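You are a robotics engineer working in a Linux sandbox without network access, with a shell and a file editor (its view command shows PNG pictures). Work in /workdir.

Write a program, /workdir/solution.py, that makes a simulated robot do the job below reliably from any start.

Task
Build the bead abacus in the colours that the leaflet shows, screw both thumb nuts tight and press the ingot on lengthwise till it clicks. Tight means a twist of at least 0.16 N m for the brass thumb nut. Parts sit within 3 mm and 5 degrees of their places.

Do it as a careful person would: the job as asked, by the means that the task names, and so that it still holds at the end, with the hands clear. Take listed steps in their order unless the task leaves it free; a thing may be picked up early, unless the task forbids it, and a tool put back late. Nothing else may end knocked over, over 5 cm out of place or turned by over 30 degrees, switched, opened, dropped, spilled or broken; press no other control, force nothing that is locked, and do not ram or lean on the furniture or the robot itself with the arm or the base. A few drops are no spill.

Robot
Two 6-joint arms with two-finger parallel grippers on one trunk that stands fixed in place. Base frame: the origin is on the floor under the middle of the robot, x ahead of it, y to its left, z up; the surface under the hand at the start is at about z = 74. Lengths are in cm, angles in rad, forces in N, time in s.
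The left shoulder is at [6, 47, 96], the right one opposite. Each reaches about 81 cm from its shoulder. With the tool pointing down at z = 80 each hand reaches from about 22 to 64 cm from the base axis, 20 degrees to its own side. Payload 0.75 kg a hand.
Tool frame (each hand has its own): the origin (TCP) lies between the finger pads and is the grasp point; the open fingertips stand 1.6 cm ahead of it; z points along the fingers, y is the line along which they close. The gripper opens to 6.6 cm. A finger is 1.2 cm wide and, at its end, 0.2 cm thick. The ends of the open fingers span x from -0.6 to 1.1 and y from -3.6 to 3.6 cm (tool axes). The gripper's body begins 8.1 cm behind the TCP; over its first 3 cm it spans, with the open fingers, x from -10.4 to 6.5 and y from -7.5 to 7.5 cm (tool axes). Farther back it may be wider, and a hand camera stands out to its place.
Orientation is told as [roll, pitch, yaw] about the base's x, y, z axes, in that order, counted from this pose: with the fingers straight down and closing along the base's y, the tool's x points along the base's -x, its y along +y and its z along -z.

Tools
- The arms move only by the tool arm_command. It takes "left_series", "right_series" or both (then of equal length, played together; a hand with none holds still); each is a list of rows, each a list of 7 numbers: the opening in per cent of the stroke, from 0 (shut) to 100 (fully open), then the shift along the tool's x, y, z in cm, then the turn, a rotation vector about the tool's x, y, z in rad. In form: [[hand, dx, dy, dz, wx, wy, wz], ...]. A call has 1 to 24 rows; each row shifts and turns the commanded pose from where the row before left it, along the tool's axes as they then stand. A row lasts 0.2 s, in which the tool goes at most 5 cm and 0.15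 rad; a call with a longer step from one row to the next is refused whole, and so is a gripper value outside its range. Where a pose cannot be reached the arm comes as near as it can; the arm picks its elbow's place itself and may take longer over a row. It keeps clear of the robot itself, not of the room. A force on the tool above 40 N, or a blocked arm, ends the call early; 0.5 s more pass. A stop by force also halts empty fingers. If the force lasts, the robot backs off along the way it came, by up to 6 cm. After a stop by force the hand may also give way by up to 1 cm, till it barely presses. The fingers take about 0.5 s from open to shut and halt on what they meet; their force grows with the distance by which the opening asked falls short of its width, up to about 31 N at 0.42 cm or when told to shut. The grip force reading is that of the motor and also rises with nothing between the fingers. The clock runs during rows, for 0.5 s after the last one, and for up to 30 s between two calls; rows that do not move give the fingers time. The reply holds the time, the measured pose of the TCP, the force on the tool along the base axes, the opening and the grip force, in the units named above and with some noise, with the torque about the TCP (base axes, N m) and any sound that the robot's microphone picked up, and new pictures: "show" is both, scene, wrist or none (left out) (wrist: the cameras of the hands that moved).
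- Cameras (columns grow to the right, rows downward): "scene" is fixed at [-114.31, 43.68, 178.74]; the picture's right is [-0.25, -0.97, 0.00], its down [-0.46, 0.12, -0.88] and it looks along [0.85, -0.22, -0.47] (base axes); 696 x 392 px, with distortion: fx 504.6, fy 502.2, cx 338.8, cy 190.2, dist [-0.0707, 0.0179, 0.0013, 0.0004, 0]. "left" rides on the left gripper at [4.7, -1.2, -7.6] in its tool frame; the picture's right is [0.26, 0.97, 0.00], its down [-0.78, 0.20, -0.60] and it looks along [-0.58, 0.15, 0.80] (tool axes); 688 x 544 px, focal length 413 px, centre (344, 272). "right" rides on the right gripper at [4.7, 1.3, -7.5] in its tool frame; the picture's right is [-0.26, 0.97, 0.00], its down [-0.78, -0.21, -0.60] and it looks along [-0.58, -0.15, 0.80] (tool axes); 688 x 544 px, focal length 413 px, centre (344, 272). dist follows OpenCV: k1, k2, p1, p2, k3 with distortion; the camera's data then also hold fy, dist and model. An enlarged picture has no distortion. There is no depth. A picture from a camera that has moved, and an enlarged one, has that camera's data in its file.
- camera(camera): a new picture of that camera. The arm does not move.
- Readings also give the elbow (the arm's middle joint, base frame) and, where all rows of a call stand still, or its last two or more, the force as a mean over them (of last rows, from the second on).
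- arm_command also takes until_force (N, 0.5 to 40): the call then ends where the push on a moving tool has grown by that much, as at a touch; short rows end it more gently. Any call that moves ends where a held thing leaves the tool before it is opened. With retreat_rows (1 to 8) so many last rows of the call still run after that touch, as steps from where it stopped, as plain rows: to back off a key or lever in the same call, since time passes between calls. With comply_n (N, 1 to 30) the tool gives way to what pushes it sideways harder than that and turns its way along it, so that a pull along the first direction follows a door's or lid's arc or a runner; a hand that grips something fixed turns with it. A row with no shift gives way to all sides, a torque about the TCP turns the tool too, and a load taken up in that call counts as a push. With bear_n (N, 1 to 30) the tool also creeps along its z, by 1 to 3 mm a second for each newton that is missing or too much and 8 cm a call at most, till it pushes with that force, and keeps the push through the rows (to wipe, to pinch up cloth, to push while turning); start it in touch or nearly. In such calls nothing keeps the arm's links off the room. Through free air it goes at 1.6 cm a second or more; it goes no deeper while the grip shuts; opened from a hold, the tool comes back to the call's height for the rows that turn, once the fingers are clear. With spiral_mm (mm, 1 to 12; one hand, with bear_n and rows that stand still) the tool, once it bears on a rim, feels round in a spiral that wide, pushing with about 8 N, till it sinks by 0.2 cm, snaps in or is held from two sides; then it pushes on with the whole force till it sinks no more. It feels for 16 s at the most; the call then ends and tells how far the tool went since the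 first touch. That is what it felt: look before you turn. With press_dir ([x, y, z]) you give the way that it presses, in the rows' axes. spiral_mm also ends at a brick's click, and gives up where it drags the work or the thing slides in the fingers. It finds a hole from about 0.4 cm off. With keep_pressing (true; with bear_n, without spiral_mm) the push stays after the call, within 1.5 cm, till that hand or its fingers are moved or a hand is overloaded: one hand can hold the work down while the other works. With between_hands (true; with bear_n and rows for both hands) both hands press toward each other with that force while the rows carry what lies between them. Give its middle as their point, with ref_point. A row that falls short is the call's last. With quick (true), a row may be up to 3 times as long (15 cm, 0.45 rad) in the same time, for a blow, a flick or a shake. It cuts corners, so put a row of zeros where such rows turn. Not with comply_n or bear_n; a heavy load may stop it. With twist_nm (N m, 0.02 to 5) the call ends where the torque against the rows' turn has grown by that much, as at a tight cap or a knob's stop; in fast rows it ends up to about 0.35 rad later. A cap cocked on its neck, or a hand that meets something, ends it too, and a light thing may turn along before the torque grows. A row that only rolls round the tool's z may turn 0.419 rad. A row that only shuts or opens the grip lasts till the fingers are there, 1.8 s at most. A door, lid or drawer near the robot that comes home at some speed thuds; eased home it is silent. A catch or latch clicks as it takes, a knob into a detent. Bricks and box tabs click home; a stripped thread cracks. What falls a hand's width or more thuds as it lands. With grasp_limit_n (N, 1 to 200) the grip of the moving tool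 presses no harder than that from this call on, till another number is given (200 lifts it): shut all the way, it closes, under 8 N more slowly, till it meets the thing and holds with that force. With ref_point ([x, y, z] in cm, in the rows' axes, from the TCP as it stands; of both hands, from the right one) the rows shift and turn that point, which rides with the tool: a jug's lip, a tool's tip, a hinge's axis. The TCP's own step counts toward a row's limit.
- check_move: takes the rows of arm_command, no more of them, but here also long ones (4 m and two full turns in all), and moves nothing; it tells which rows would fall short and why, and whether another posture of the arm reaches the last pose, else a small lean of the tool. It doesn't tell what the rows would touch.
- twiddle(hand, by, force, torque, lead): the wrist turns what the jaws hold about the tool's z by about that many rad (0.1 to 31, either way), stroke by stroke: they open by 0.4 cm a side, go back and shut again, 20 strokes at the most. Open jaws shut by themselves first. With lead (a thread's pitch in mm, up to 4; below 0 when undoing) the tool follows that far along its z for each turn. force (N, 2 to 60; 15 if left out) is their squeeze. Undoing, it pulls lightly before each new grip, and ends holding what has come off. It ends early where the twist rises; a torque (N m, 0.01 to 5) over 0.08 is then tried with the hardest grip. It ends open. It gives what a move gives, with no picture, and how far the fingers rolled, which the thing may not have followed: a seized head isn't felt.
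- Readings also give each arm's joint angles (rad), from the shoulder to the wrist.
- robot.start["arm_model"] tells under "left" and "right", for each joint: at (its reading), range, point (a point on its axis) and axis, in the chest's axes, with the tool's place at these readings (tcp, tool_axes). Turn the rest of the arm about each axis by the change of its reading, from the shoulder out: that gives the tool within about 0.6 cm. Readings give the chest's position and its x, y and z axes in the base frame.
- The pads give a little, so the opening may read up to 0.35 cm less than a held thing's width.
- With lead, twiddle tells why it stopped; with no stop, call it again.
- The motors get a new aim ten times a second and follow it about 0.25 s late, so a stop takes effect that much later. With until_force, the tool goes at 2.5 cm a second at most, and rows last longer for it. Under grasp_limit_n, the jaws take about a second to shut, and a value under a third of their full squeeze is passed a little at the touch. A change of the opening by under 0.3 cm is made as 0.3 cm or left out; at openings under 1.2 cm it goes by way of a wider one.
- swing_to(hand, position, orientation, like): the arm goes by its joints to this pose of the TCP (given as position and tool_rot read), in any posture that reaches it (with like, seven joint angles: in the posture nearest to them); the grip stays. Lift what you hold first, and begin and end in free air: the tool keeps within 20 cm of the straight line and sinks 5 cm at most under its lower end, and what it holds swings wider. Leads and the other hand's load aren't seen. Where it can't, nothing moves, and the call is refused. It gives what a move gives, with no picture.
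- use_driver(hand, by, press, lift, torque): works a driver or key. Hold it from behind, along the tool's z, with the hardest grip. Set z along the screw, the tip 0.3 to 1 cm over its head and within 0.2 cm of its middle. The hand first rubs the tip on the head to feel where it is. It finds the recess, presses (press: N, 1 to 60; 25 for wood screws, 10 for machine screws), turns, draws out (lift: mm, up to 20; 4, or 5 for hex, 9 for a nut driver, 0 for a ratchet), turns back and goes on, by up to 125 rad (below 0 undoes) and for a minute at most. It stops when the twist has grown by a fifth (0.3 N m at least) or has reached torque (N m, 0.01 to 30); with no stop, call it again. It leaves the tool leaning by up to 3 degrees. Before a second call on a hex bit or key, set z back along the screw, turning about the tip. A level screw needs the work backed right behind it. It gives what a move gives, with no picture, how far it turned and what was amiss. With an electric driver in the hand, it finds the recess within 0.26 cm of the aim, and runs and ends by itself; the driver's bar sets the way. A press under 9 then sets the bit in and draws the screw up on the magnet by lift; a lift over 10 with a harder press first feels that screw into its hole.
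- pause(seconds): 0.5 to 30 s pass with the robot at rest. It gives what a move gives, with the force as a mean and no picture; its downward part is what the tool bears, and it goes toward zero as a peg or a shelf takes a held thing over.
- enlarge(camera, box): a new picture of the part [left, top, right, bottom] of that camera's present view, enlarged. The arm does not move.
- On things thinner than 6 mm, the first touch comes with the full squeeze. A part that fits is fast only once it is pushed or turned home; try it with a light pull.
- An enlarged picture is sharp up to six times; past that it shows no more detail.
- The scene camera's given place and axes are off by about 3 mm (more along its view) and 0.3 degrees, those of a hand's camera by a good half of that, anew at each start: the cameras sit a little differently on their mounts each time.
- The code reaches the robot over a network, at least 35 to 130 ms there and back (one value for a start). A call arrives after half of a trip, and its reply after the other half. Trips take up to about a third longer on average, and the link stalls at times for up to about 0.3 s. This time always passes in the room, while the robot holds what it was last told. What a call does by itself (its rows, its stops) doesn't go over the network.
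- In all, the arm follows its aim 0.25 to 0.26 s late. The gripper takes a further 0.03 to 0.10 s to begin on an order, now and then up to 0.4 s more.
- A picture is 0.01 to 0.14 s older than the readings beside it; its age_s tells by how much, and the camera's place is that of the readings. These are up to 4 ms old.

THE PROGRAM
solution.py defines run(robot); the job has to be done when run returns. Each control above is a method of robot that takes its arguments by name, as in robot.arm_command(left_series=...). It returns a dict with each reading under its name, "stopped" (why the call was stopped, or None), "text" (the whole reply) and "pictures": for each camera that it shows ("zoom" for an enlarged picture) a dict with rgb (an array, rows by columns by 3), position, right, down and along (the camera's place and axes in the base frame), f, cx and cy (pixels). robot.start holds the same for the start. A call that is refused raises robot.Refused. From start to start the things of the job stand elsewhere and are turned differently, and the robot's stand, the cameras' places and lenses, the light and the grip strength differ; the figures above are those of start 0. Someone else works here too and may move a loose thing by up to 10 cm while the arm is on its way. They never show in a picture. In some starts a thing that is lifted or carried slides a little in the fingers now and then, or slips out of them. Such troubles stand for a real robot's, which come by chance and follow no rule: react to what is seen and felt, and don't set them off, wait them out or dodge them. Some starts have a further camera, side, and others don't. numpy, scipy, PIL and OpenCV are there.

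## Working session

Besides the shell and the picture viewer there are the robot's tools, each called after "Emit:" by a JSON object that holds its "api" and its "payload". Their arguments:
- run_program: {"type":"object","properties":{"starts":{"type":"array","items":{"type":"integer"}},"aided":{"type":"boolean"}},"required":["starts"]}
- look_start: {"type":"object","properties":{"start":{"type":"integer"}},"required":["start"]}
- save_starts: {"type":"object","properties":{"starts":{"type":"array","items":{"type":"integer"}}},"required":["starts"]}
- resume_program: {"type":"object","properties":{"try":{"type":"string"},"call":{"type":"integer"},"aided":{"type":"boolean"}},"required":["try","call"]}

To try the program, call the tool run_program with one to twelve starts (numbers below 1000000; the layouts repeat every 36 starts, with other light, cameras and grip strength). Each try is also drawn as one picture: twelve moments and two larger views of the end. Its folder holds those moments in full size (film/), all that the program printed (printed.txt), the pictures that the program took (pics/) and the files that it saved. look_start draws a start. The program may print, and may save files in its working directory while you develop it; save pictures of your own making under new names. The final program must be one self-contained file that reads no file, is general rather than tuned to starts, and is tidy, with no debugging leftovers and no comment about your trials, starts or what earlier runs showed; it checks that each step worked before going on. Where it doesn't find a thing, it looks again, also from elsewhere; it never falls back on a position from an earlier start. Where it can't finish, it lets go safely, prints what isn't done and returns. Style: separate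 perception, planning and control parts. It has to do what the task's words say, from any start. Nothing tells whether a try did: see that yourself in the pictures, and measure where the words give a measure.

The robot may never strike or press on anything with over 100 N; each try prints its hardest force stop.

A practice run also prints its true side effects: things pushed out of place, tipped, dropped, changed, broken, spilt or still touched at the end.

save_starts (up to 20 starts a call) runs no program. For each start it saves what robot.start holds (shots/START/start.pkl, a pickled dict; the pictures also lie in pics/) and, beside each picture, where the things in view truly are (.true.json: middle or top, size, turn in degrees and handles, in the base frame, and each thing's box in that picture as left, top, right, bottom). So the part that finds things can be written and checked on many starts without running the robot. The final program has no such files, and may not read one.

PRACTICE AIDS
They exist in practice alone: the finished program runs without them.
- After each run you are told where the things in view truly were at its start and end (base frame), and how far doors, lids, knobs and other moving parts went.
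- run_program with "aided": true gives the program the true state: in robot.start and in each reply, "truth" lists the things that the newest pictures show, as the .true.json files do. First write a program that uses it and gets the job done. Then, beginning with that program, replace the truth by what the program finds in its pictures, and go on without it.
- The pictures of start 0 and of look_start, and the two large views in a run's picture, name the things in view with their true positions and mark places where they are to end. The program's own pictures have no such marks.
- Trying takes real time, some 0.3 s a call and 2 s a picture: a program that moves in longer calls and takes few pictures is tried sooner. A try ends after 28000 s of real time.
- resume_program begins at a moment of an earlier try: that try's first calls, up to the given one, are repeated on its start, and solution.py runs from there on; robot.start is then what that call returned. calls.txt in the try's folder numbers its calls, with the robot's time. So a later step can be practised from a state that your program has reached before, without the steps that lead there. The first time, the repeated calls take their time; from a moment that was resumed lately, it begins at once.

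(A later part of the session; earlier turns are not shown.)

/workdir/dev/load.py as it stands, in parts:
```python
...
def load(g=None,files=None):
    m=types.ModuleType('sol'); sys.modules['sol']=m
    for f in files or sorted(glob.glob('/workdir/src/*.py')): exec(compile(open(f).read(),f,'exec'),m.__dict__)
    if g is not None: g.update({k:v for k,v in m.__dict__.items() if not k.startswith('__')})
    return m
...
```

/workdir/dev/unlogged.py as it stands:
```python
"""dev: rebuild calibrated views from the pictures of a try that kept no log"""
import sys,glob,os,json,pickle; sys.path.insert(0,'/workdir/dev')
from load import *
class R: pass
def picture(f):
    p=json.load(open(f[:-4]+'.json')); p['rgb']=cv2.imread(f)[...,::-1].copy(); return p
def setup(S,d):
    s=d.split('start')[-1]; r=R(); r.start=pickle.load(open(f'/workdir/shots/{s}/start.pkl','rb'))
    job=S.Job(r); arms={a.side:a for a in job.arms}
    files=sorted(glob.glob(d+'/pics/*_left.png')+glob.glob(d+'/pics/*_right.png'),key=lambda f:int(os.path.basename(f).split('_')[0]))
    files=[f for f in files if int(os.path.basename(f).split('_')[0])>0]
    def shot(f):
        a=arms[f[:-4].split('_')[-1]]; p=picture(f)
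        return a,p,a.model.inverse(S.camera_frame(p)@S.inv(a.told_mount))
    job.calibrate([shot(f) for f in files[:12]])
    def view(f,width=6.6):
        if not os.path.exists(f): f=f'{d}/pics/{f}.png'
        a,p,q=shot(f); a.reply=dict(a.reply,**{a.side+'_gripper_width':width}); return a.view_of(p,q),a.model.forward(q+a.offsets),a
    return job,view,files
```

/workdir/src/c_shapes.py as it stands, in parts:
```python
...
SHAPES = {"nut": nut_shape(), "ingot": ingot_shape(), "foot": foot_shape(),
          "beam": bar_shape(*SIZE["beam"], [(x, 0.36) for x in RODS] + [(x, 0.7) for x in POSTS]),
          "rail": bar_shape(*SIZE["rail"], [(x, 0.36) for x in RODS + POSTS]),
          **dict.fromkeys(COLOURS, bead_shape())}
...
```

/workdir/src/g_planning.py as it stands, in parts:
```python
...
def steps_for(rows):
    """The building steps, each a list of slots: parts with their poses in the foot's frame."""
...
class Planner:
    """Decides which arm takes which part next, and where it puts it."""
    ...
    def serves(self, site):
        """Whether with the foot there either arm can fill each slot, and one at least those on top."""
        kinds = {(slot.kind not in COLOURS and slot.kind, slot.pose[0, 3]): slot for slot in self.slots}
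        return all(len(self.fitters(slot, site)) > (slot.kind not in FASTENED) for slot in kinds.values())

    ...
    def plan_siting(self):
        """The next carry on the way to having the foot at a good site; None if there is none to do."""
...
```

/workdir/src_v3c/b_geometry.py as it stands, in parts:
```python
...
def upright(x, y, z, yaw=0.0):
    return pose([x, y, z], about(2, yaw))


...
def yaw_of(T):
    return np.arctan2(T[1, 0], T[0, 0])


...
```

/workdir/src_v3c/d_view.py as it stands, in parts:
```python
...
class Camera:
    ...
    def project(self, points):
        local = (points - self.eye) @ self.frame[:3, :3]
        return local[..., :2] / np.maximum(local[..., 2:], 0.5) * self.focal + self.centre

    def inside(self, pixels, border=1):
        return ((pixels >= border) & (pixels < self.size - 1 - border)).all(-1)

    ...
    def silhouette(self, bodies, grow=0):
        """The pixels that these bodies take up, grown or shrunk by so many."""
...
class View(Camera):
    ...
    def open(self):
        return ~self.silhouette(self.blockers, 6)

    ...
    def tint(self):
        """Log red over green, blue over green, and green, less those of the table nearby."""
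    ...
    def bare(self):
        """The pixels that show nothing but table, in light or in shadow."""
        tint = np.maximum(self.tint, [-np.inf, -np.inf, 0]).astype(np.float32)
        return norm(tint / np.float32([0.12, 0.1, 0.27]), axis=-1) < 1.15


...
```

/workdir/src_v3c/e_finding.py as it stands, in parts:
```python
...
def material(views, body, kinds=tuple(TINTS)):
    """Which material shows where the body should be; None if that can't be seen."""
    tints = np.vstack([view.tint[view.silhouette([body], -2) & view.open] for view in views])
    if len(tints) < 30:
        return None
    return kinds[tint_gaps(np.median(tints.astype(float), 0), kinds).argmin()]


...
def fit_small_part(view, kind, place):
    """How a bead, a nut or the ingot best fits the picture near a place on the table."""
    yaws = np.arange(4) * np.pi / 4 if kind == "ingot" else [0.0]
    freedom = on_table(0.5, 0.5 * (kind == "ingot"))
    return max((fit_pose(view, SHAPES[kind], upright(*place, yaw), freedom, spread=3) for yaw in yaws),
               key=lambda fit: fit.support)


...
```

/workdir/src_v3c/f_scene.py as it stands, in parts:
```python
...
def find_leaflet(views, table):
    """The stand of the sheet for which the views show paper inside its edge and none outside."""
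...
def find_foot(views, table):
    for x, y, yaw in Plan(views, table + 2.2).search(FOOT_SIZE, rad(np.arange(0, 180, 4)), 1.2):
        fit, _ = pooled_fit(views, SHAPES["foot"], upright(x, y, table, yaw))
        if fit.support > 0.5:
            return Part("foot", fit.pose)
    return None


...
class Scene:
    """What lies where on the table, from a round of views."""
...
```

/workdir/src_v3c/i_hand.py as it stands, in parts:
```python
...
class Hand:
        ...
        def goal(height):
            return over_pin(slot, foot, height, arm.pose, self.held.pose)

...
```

```bash
cd /workdir && cat > tmp/f518.py <<'E'
import sys,re,time; sys.path.insert(0,'/workdir/dev')
from unlogged import *
S=load(); d='runs/047_start518347'; job,view,files=setup(S,d)
num=lambda f:int(os.path.basename(f).split('_')[0])
def rounds(files):
    i=0;out=[]
    while i+12<=len(files):
        if all('left' in f for f in files[i:i+6]) and all('right' in f for f in files[i+6:i+12]) and num(files[i+11])-num(files[i])<36: out.append(files[i:i+12]); i+=12
        else: i+=1
    return out
Rs=rounds(files); print([num(r[0]) for r in Rs])
from collections import Counter
for r in (Rs[0],Rs[-1]):
    vs=[view(f)[0] for f in r]
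    if r is Rs[0]: leaflet=S.find_leaflet(vs,74.)
    foot=S.find_foot(vs,74.); sc=S.Scene(vs,74.,leaflet,foot)
    print(num(r[0]),len(sc.parts),[(p.kind,p.xy.round(1).tolist()) for p in sc.parts if p.kind in S.COLOURS])
for xy in ((45.7,9.7),(52.1,-3.7),(58.2,.3),(42.3,11.5),(46.7,27.1)):
    print(xy)
    for f,v in zip(r,vs):
        body=(S.SHAPES['nut'],S.upright(*xy,73.8)); m=v.silhouette([body],-2)&v.open
        if m.sum()>30 and v.inside(v.project(np.array([*xy,75.])),10):
            t=np.median(v.tint[m].astype(float),0); print('   ',os.path.basename(f),t.round(2),S.material([v],body),'rgb',np.median(v.rgb[m],0).round(),'bare %.2f'%v.bare[m].mean(),'sup %.2f'%S.fit_small_part(v,'green',(*xy,74.)).support)
E
cat > tmp/f730.py <<'E'
import sys,re,time; sys.path.insert(0,'/workdir/dev')
from unlogged import *
S=load(); d='runs/047_start730685'; job,view,files=setup(S,d)
num=lambda f:int(os.path.basename(f).split('_')[0])
def rounds(files):
    i=0;out=[]
    while i+12<=len(files):
        if all('left' in f for f in files[i:i+6]) and all('right' in f for f in files[i+6:i+12]) and num(files[i+11])-num(files[i])<36: out.append(files[i:i+12]); i+=12
        else: i+=1
    return out
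Rs=rounds(files); print([num(r[0]) for r in Rs])
rows=[('red','green','red'),('white','red','white'),('green','white','green'),('red','green','red'),('yellow',)*3]
steps=S.steps_for(rows); keep=[]
for r in Rs[:5]:
    vs=[view(f)[0] for f in r]
    if r is Rs[0]: leaflet=S.find_leaflet(vs,74.)
    foot=S.find_foot(vs,74.); sc=S.Scene(vs,74.,leaflet,foot)
    pl=S.Planner(job.arms,sc,sum(steps,[])); t=pl.plan_siting()
    print(num(r[0]),len(sc.parts),'foot',foot.xy.round(1),round(np.degrees(S.yaw_of(foot.pose))),'serves',pl.serves(foot.pose),'next',t and (t.part.kind,t.part.xy.round(1),t.arm.side,t.goal[:2,3].round(1),round(np.degrees(S.yaw_of(t.goal)))),flush=True)
    keep.append(sc)
pickle.dump([(sc.leaflet,sc.foot.pose,[(p.kind,p.pose) for p in sc.parts],sc.to_edge,sc.to_clutter) for sc in keep],open('tmp/sc730.pkl','wb'))
E
(timeout 100 python3 tmp/f730.py > tmp/f730.txt 2>&1 &); timeout 100 python3 tmp/f518.py; sleep 15; cat tmp/f730.txt
```

```text
[5, 43, 164, 198, 295, 327, 517, 548, 591, 622, 664, 695, 738, 768, 812, 842, 884, 915]
5 18 [('red', [21.3, 16.3]), ('yellow', [46.3, 27.7]), ('red', [56.1, 11.0]), ('red', [26.1, 6.6]), ('white', [48.0, -22.9]), ('yellow', [33.8, 11.6]), ('white', [27.7, -1.9]), ('red', [37.9, -24.0]), ('red', [40.6, -41.6]), ('yellow', [26.6, -41.7]), ('green', [58.0, 1.0]), ('green', [51.9, -2.9]), ('white', [34.1, 5.7])]
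915 10 [('yellow', [42.0, 12.0]), ('red', [38.0, -24.0]), ('red', [40.6, -41.6]), ('yellow', [26.5, -41.5]), ('yellow', [46.2, 27.7])]
(45.7, 9.7)
    915_left.png [-0.05 -0.01  0.15] table rgb [180. 253. 246.] bare 0.54 sup 0.41
    917_left.png [ 0.01 -0.    0.16] table rgb [188. 253. 248.] bare 0.70 sup 0.48
    919_left.png [-0.14 -0.03  0.24] green rgb [168. 250. 239.] bare 0.17 sup 0.97
    922_left.png [-0.06 -0.02  0.19] table rgb [168. 250. 239.] bare 0.52 sup 0.50
    929_right.png [-0.13 -0.06 -0.  ] green rgb [113. 180. 157.] bare 0.21 sup 0.29
    931_right.png [-0.17 -0.08 -0.11] green rgb [ 96. 155. 135.] bare 0.19 sup 0.96
(52.1, -3.7)
    915_left.png [-0.01 -0.01  0.17] table rgb [179. 252. 247.] bare 0.61 sup 0.47
    917_left.png [ 0.02 -0.    0.16] table rgb [185. 252. 247.] bare 0.66 sup 0.56
    929_right.png [-0.1  -0.04 -0.09] table rgb [122. 171. 158.] bare 0.37 sup 0.26
    931_right.png [-0.15 -0.07 -0.22] table rgb [ 99. 147. 134.] bare 0.29 sup 0.29
(58.2, 0.3)
    915_left.png [-0.04 -0.02  0.19] table rgb [171. 248. 239.] bare 0.54 sup 0.47
    917_left.png [ 0.02 -0.    0.21] table rgb [187. 252. 246.] bare 0.67 sup 0.56
    929_right.png [-0.09 -0.04 -0.06] table rgb [122. 168. 156.] bare 0.33 sup 0.33
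    931_right.png [-0.15 -0.08 -0.19] table rgb [ 97. 145. 130.] bare 0.27 sup 0.41
(42.3, 11.5)
    915_left.png [ 0.24 -0.49  0.17] yellow rgb [254. 254. 151.] bare 0.00 sup 0.88
    917_left.png [ 0.27 -0.51  0.18] yellow rgb [254. 253. 149.] bare 0.00 sup 0.55
    919_left.png [ 0.25 -0.56  0.24] yellow rgb [252. 247. 135.] bare 0.00 sup 0.82
    922_left.png [ 0.31 -0.59  0.19] yellow rgb [247. 243. 127.] bare 0.01 sup 0.52
    929_right.png [ 0.32 -0.67  0.06] yellow rgb [214. 187.  86.] bare 0.09 sup 0.48
    931_right.png [ 0.35 -0.7  -0.19] nut rgb [168. 140.  67.] bare 0.12 sup 0.96
(46.7, 27.1)
    917_left.png [ 0.24 -0.66  0.26] yellow rgb [253. 252. 126.] bare 0.01 sup 0.39
    919_left.png [ 0.22 -0.4   0.23] yellow rgb [247. 238. 132.] bare 0.01 sup 0.38
    922_left.png [ 0.23 -0.65  0.22] yellow rgb [249. 242. 126.] bare 0.07 sup 0.29
    929_right.png [ 0.32 -0.81  0.02] yellow rgb [186. 161.  84.] bare 0.14 sup 0.37
    931_right.png [ 0.35 -0.88 -0.12] yellow rgb [152. 136.  67.] bare 0.14 sup 1.00
[5, 123, 171, 275, 430, 758, 789, 819, 850, 881, 912]
5 20 foot [ 38.5 -12.7] 101 serves False next ('green', array([29.7, -0.8]), 'left', array([38., 14.]), 0)
123 20 foot [34.1 -5.6] 100 serves False next ('foot', array([34.1, -5.6]), 'right', array([28.,  0.]), 100)
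171 20 foot [27.9 -0.2] 100 serves True next None
```

```bash
cd /workdir && cmp solution.py snap/final_v4.py && echo same && python -m py_compile solution.py && echo compiled && wc -l solution.py && sed -n 1,80p tmp/sideview.py && ls -d */047* 047* runs/047* 2>/dev/null
```

```text
same
compiled
2361 solution.py
import sys,glob,os,json,cv2,numpy as np
run=sys.argv[1]; tiles=[]
for s in sys.argv[2:]:
    fs=sorted(glob.glob(f'runs/{run}_start{s}/pics/*_left.png')+glob.glob(f'runs/{run}_start{s}/pics/*_right.png'),key=lambda p:int(os.path.basename(p).split('_')[0]))
    n=int(os.path.basename(fs[-1]).split('_')[0]); best=None
    for f in fs:
        k=int(os.path.basename(f).split('_')[0])
        if not n-430<k<n-250: continue
        j=json.load(open(f[:-4]+'.json')); d=np.array([29.5,0,81.])-j['position']; z=d@j['along']
        if z<15: continue
        u,v=j['cx']+j['f']*(d@j['right'])/z,j['cy']+j['f']*(d@j['down'])/z
        if not(200<u<490 and 40<v<330) or np.linalg.norm(d)>34: continue
        sc=abs(d[0])/np.linalg.norm(d)+k/n*.8
        if best is None or sc>best[0]: best=(sc,f,u,v)
    _,f,u,v=best
    im=cv2.getRectSubPix(cv2.imread(f),(400,300),(float(u),float(max(v,140)))); im=(255*(im/255.)**.7).astype(np.uint8)[::-1,::-1].copy()
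    cv2.putText(im,s+' '+os.path.basename(f),(4,16),0,.5,(0,255,255),1); tiles.append(im)
cv2.imwrite('tmp/m.png',np.vstack([np.hstack(tiles[i:i+4]) for i in range(0,len(tiles),4)]))
runs/047_start148926
runs/047_start148926
runs/047_start204867
runs/047_start204867
runs/047_start371958
runs/047_start371958
runs/047_start463209
runs/047_start463209
runs/047_start518347
runs/047_start518347
runs/047_start581734
runs/047_start581734
runs/047_start657391
runs/047_start657391
runs/047_start693420
runs/047_start693420
runs/047_start730685
runs/047_start730685
runs/047_start847113
runs/047_start847113
runs/047_start869052
runs/047_start869052
runs/047_start926471
runs/047_start926471
```

```bash
cd /workdir && cat > tmp/sideview2.py <<'EOF'
import sys,glob,os,json,cv2,numpy as np
run=sys.argv[1]; tiles=[]
for s in sys.argv[2:]:
    fs=sorted(glob.glob(f'runs/{run}_start{s}/pics/*_left.png')+glob.glob(f'runs/{run}_start{s}/pics/*_right.png'),key=lambda p:int(os.path.basename(p).split('_')[0]))
    n=int(os.path.basename(fs[-1]).split('_')[0]); best=None
    for f in fs:
        k=int(os.path.basename(f).split('_')[0])
        if not n-430<k<n-250: continue
        j=json.load(open(f[:-4]+'.json')); d=np.array([29.5,0,81.])-j['position']; z=d@j['along']
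        if z<15: continue
        u,v=j['cx']+j['f']*(d@j['right'])/z,j['cy']+j['f']*(d@j['down'])/z
        if not(200<u<490 and 40<v<330) or np.linalg.norm(d)>34: continue
        sc=abs(d[0])/np.linalg.norm(d)+k/n*.8
        if best is None or sc>best[0]: best=(sc,f,u,v)
    if best is None:
        print('none',s); continue
    _,f,u,v=best
    im=cv2.getRectSubPix(cv2.imread(f),(400,300),(float(u),float(max(v,140)))); im=(255*(im/255.)**.7).astype(np.uint8)[::-1,::-1].copy()
    cv2.putText(im,s+' '+os.path.basename(f),(4,16),0,.5,(0,255,255),1); tiles.append(im)
while len(tiles)%4: tiles.append(np.zeros_like(tiles[0]))
cv2.imwrite('tmp/m.png',np.vstack([np.hstack(tiles[i:i+4]) for i in range(0,len(tiles),4)]))
EOF
timeout 120 python tmp/sideview2.py 047 847113 693420 371958 926471 148926 463209 581734 204867 869052 657391; for s in 847113 693420 371958 926471 148926 463209 581734 204867 869052 657391; do echo "== $s"; head -n 3 runs/047_start$s/printed.txt | cut -c1-260; done; ls runs/047_start847113
```

```text
== 847113
Setback: the red part isn't where it was
A nut is tight at 0.210 N m after 6.12 turns.
A nut is tight at 0.210 N m after 6.21 turns.
== 693420
A nut is tight at 0.210 N m after 6.17 turns.
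A nut is tight at 0.210 N m after 6.22 turns.
The ingot has clicked.
== 371958
A nut is tight at 0.210 N m after 6.30 turns.
A nut is tight at 0.210 N m after 6.12 turns.
The ingot has clicked.
== 926471
Setback: the green part isn't where it was
A nut is tight at 0.210 N m after 6.16 turns.
A nut is tight at 0.210 N m after 6.16 turns.
== 148926
A nut is tight at 0.210 N m after 6.17 turns.
A nut is tight at 0.210 N m after 6.20 turns.
The ingot has clicked.
== 463209
A nut is tight at 0.210 N m after 6.10 turns.
A nut is tight at 0.210 N m after 6.24 turns.
The ingot has clicked.
== 581734
Setback: the green part isn't where it was
A nut is tight at 0.210 N m after 6.18 turns.
A nut is tight at 0.210 N m after 6.13 turns.
== 204867
A nut is tight at 0.210 N m after 6.18 turns.
A nut is tight at 0.210 N m after 6.12 turns.
The ingot has clicked.
== 869052
Setback: the white part isn't where it was
A nut is tight at 0.210 N m after 6.15 turns.
Setback: the left hand doesn't get to where it should
== 657391
Setback: the white part isn't where it was
Setback: a part is missing or out of reach
Setback: a part is missing or out of reach
calls.txt
film
film.png
pics
printed.txt
solution.py
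```

View /workdir/tmp/m.png

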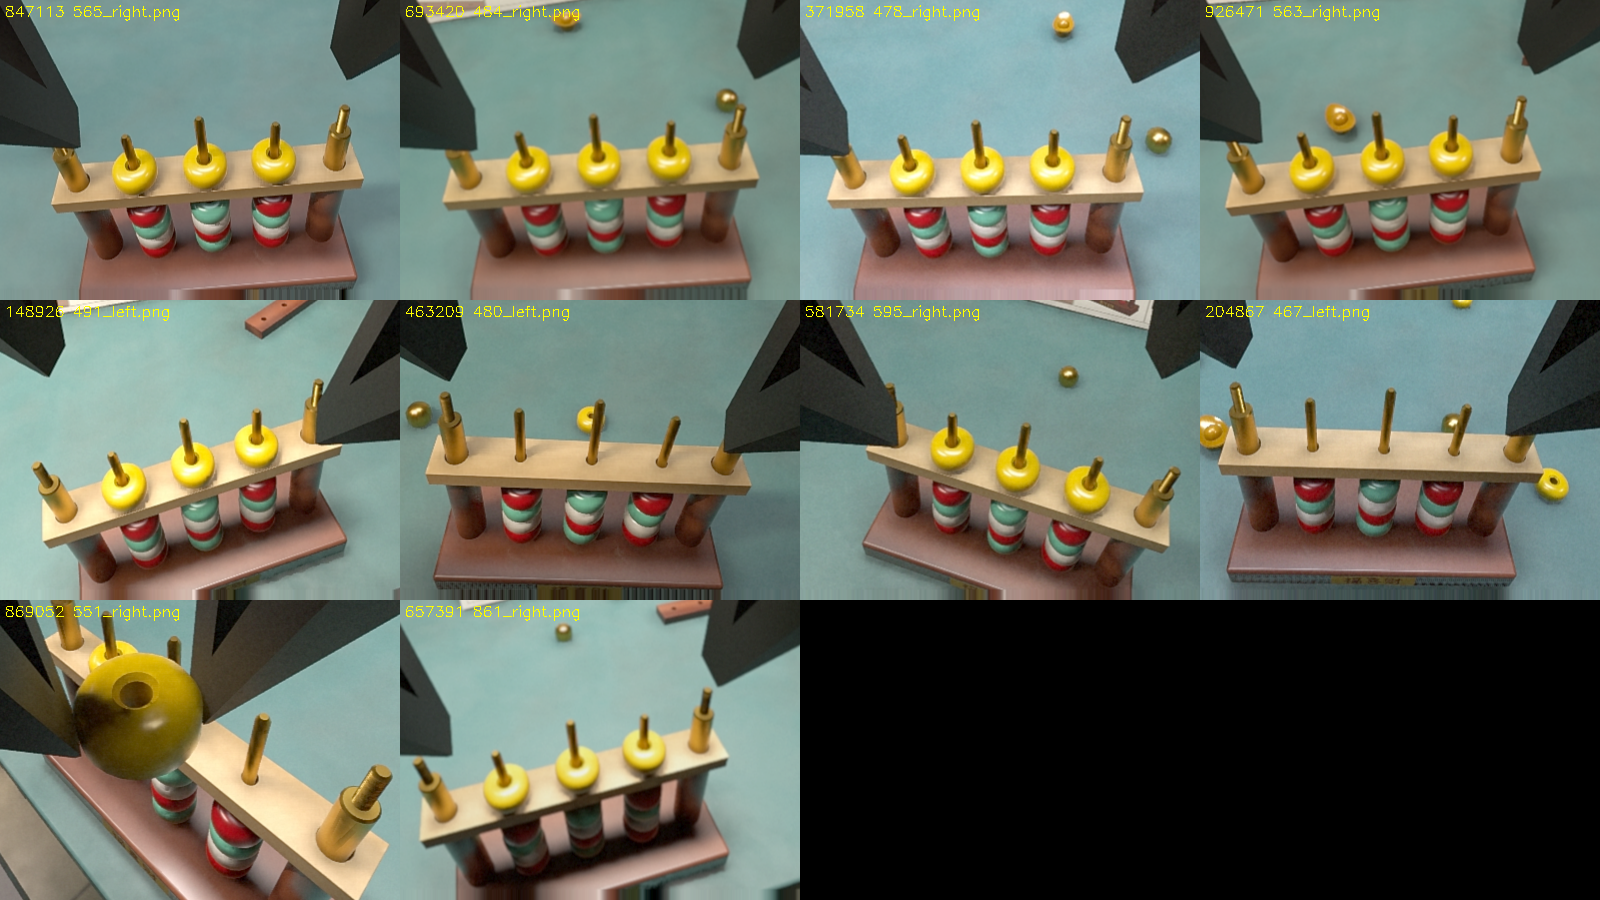

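```bash
cd /workdir && grep -n -i "leaflet" solution.py | head -40; for s in 518347 730685; do echo "== $s"; cat runs/047_start$s/printed.txt | cut -c1-240; done; grep -h "tight at" runs/047_start*/printed.txt | awk '{print $6}' | sort | uniq -c
python - <<'EOF'
import cv2,glob,os,json,numpy as np
tiles=[]
for s in '847113 693420 371958 926471 148926 463209 581734 204867 869052 657391'.split():
    fs=sorted(glob.glob(f'runs/047_start{s}/pics/*_zoom.png'),key=lambda p:int(os.path.basename(p).split('_')[0]))
    print(s,[os.path.basename(f) for f in fs[:8]])
EOF
```

```text
267:# The leaflet's origin is in the middle of its lower front edge; it leans back along y.
272:LEAFLET = Solid([*SHEET_CORNERS, [-21, 21, 0], [21, 21, 0]])
644:# ---------------------------------------------------------------- perception: the leaflet
651:def on_sheet(leaflet, places):
652:    return apply(leaflet @ SHEET, np.insert(places, 2, 0.0, axis=-1))
655:def find_leaflet(views, table):
675:def locate_leaflet(view, leaflet):
676:    """The leaflet's exact pose, by an outline that parts paper from the rest, as printed lines don't."""
679:        fit = fit_pose(view, SHEET_SHAPE, leaflet @ upright(shift, 0, 0),
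690:def read_leaflet(sights):
693:    Each sight is a view with the leaflet's pose in it.
698:    for view, leaflet in sights:
701:            pixels = view.project(on_sheet(leaflet, centres[:, None] + patch))
768:    def __init__(self, views, table, leaflet, foot, earlier=None):
769:        self.table, self.leaflet, self.foot = table, leaflet, foot
774:        tall = [(self.shape_of(foot), foot.pose), (Shape([LEAFLET]), leaflet)]
992:    """What an arm has to keep clear of: upright prisms, rings, the leaflet and strange things."""
1017:        gap = (apply(inv(self.scene.leaflet), points) @ LEAFLET.planes[:, :3].T
1018:               + LEAFLET.planes[:, 3]).max(-1) - 0.7
1354:        gaps += [-apply(inv(scene.leaflet), points)[..., 1] - 5.0]
2215:            leaflet = known.leaflet if self.steps else find_leaflet(views, TABLE)
2217:            if not self.calibrated or leaflet is None or foot is None:
2219:            self.scene = Scene(views, TABLE, leaflet, foot, known)
2223:            raise Setback("the kit and its leaflet aren't to be seen")
2226:        """Reads the leaflet, till all rows are clear and agree with the beads on the table."""
2230:            marks = on_sheet(scene.leaflet, np.vstack([unread + [side, 0] for side in (-5, 0, 4)]))
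2231:            view = self.look(marks, [(scene.leaflet @ SHEET)[:3, 2]], (32, 40),
2233:            if (leaflet := locate_leaflet(view, scene.leaflet)) is not None:
2234:                sights.append((view, leaflet))
2235:                scene.leaflet = upright(*leaflet[:2, 3], scene.table, yaw_of(leaflet))
2236:            rows = read_leaflet(sights)
2241:        raise Setback("the leaflet can't be read")
== 518347
Setback: the fingers didn't close on the nut
Setback: a part is missing or out of reach
Setback: a part is missing or out of reach
Setback: a part is missing or out of reach
Setback: a part is missing or out of reach
Setback: a part is missing or out of reach
Setback: a part is missing or out of reach
Setback: a part is missing or out of reach
Not done: the third row of beads, the fourth row of beads, the beam, the upper row of beads, the top rail, the thumb nuts, the ingot
== 730685
Setback: a part slipped out of the right hand
Setback: the fingers didn't close on the white
Setback: a part is missing or out of reach
Setback: a part is missing or out of reach
Setback: a part is missing or out of reach
Setback: a part is missing or out of reach
Setback: a part is missing or out of reach
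Setback: a part is missing or out of reach
Setback: a part is missing or out of reach
Not done: the thumb nuts, the ingot
      1 0.195
     19 0.210
847113 []
693420 []
371958 []
926471 []
148926 []
463209 []
581734 []
204867 []
869052 ['786_zoom.png', '790_zoom.png', '793_zoom.png', '796_zoom.png', '800_zoom.png', '803_zoom.png']
657391 []
```

```bash
cd /workdir && python - <<'EOF'
import cv2,glob,os,json,numpy as np
tiles=[]
for s in '847113 693420 371958 926471 148926 463209 581734 204867 869052 657391'.split():
    fs=sorted(glob.glob(f'runs/047_start{s}/pics/*_left.png')+glob.glob(f'runs/047_start{s}/pics/*_right.png'),key=lambda p:int(os.path.basename(p).split('_')[0]))
    best=None
    for f in fs:
        k=int(os.path.basename(f).split('_')[0])
        if k>140: break
        im=cv2.imread(f); hsv=cv2.cvtColor(cv2.GaussianBlur(im,(0,0),2),cv2.COLOR_BGR2HSV)
        m=((hsv[...,1]<40)&(hsv[...,2]>150)).astype(np.uint8)
        m=cv2.morphologyEx(m,cv2.MORPH_CLOSE,np.ones((15,15),np.uint8))
        n,l,st,c=cv2.connectedComponentsWithStats(m)
        if n<2: continue
        i=1+st[1:,4].argmax(); x,y,w,h,a=st[i]
        red=(((hsv[y:y+h,x:x+w,0]<6)|(hsv[y:y+h,x:x+w,0]>170))&(hsv[y:y+h,x:x+w,1]>150)).sum()
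        yel=((abs(hsv[y:y+h,x:x+w,0].astype(int)-25)<6)&(hsv[y:y+h,x:x+w,1]>130)).sum()
        sc=a*min(1,red/300)*min(1,yel/200)
        if best is None or sc>best[0]: best=(sc,f,(x,y,w,h))
    _,f,(x,y,w,h)=best
    im=cv2.resize(cv2.imread(f)[y:y+h,x:x+w],(480,380),interpolation=cv2.INTER_CUBIC)
    cv2.putText(im,s+' '+os.path.basename(f),(4,16),0,.5,(255,0,0),1); tiles.append(im)
while len(tiles)%4: tiles.append(np.zeros_like(tiles[0]))
cv2.imwrite('tmp/m2.png',np.vstack([np.hstack(tiles[i:i+4]) for i in range(0,len(tiles),4)]))
EOF
```

```text
(no output)
```

View /workdir/tmp/m2.png

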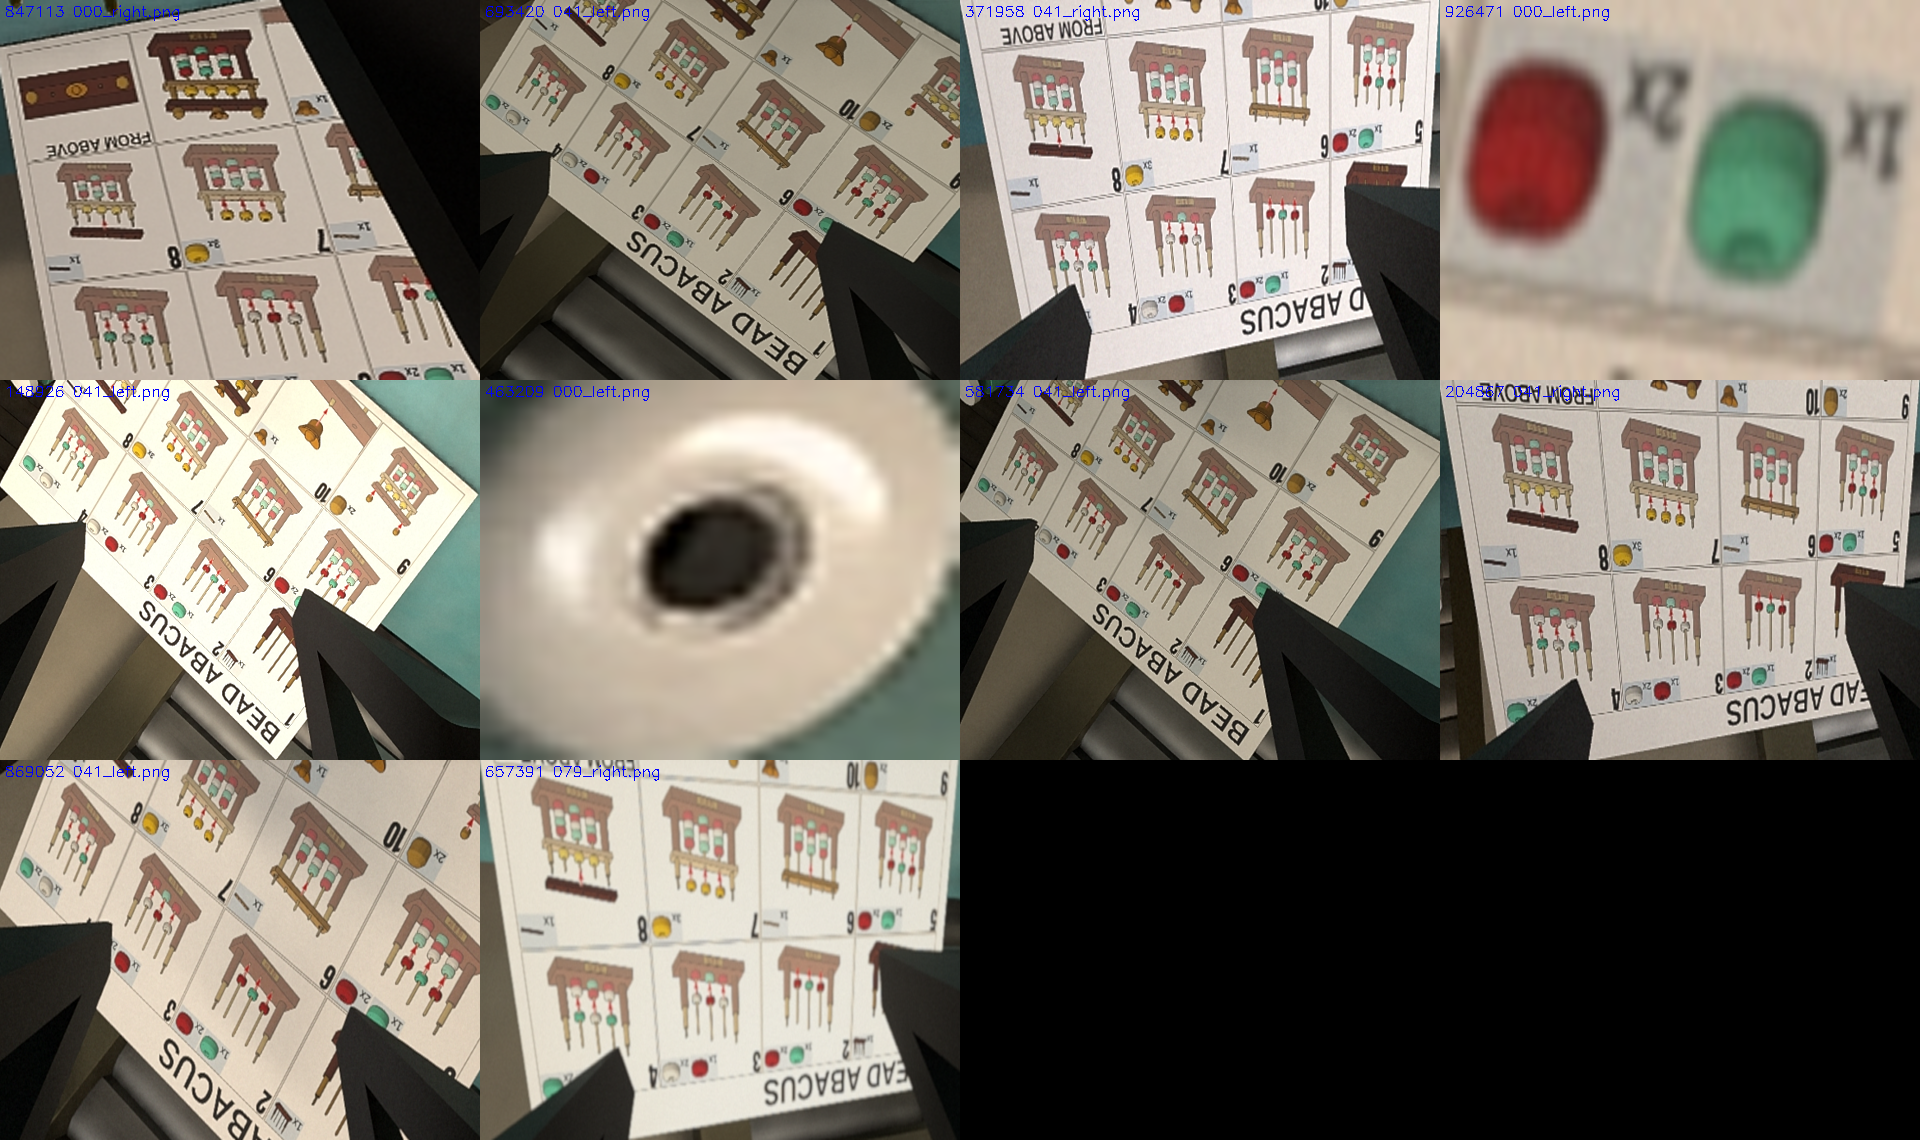

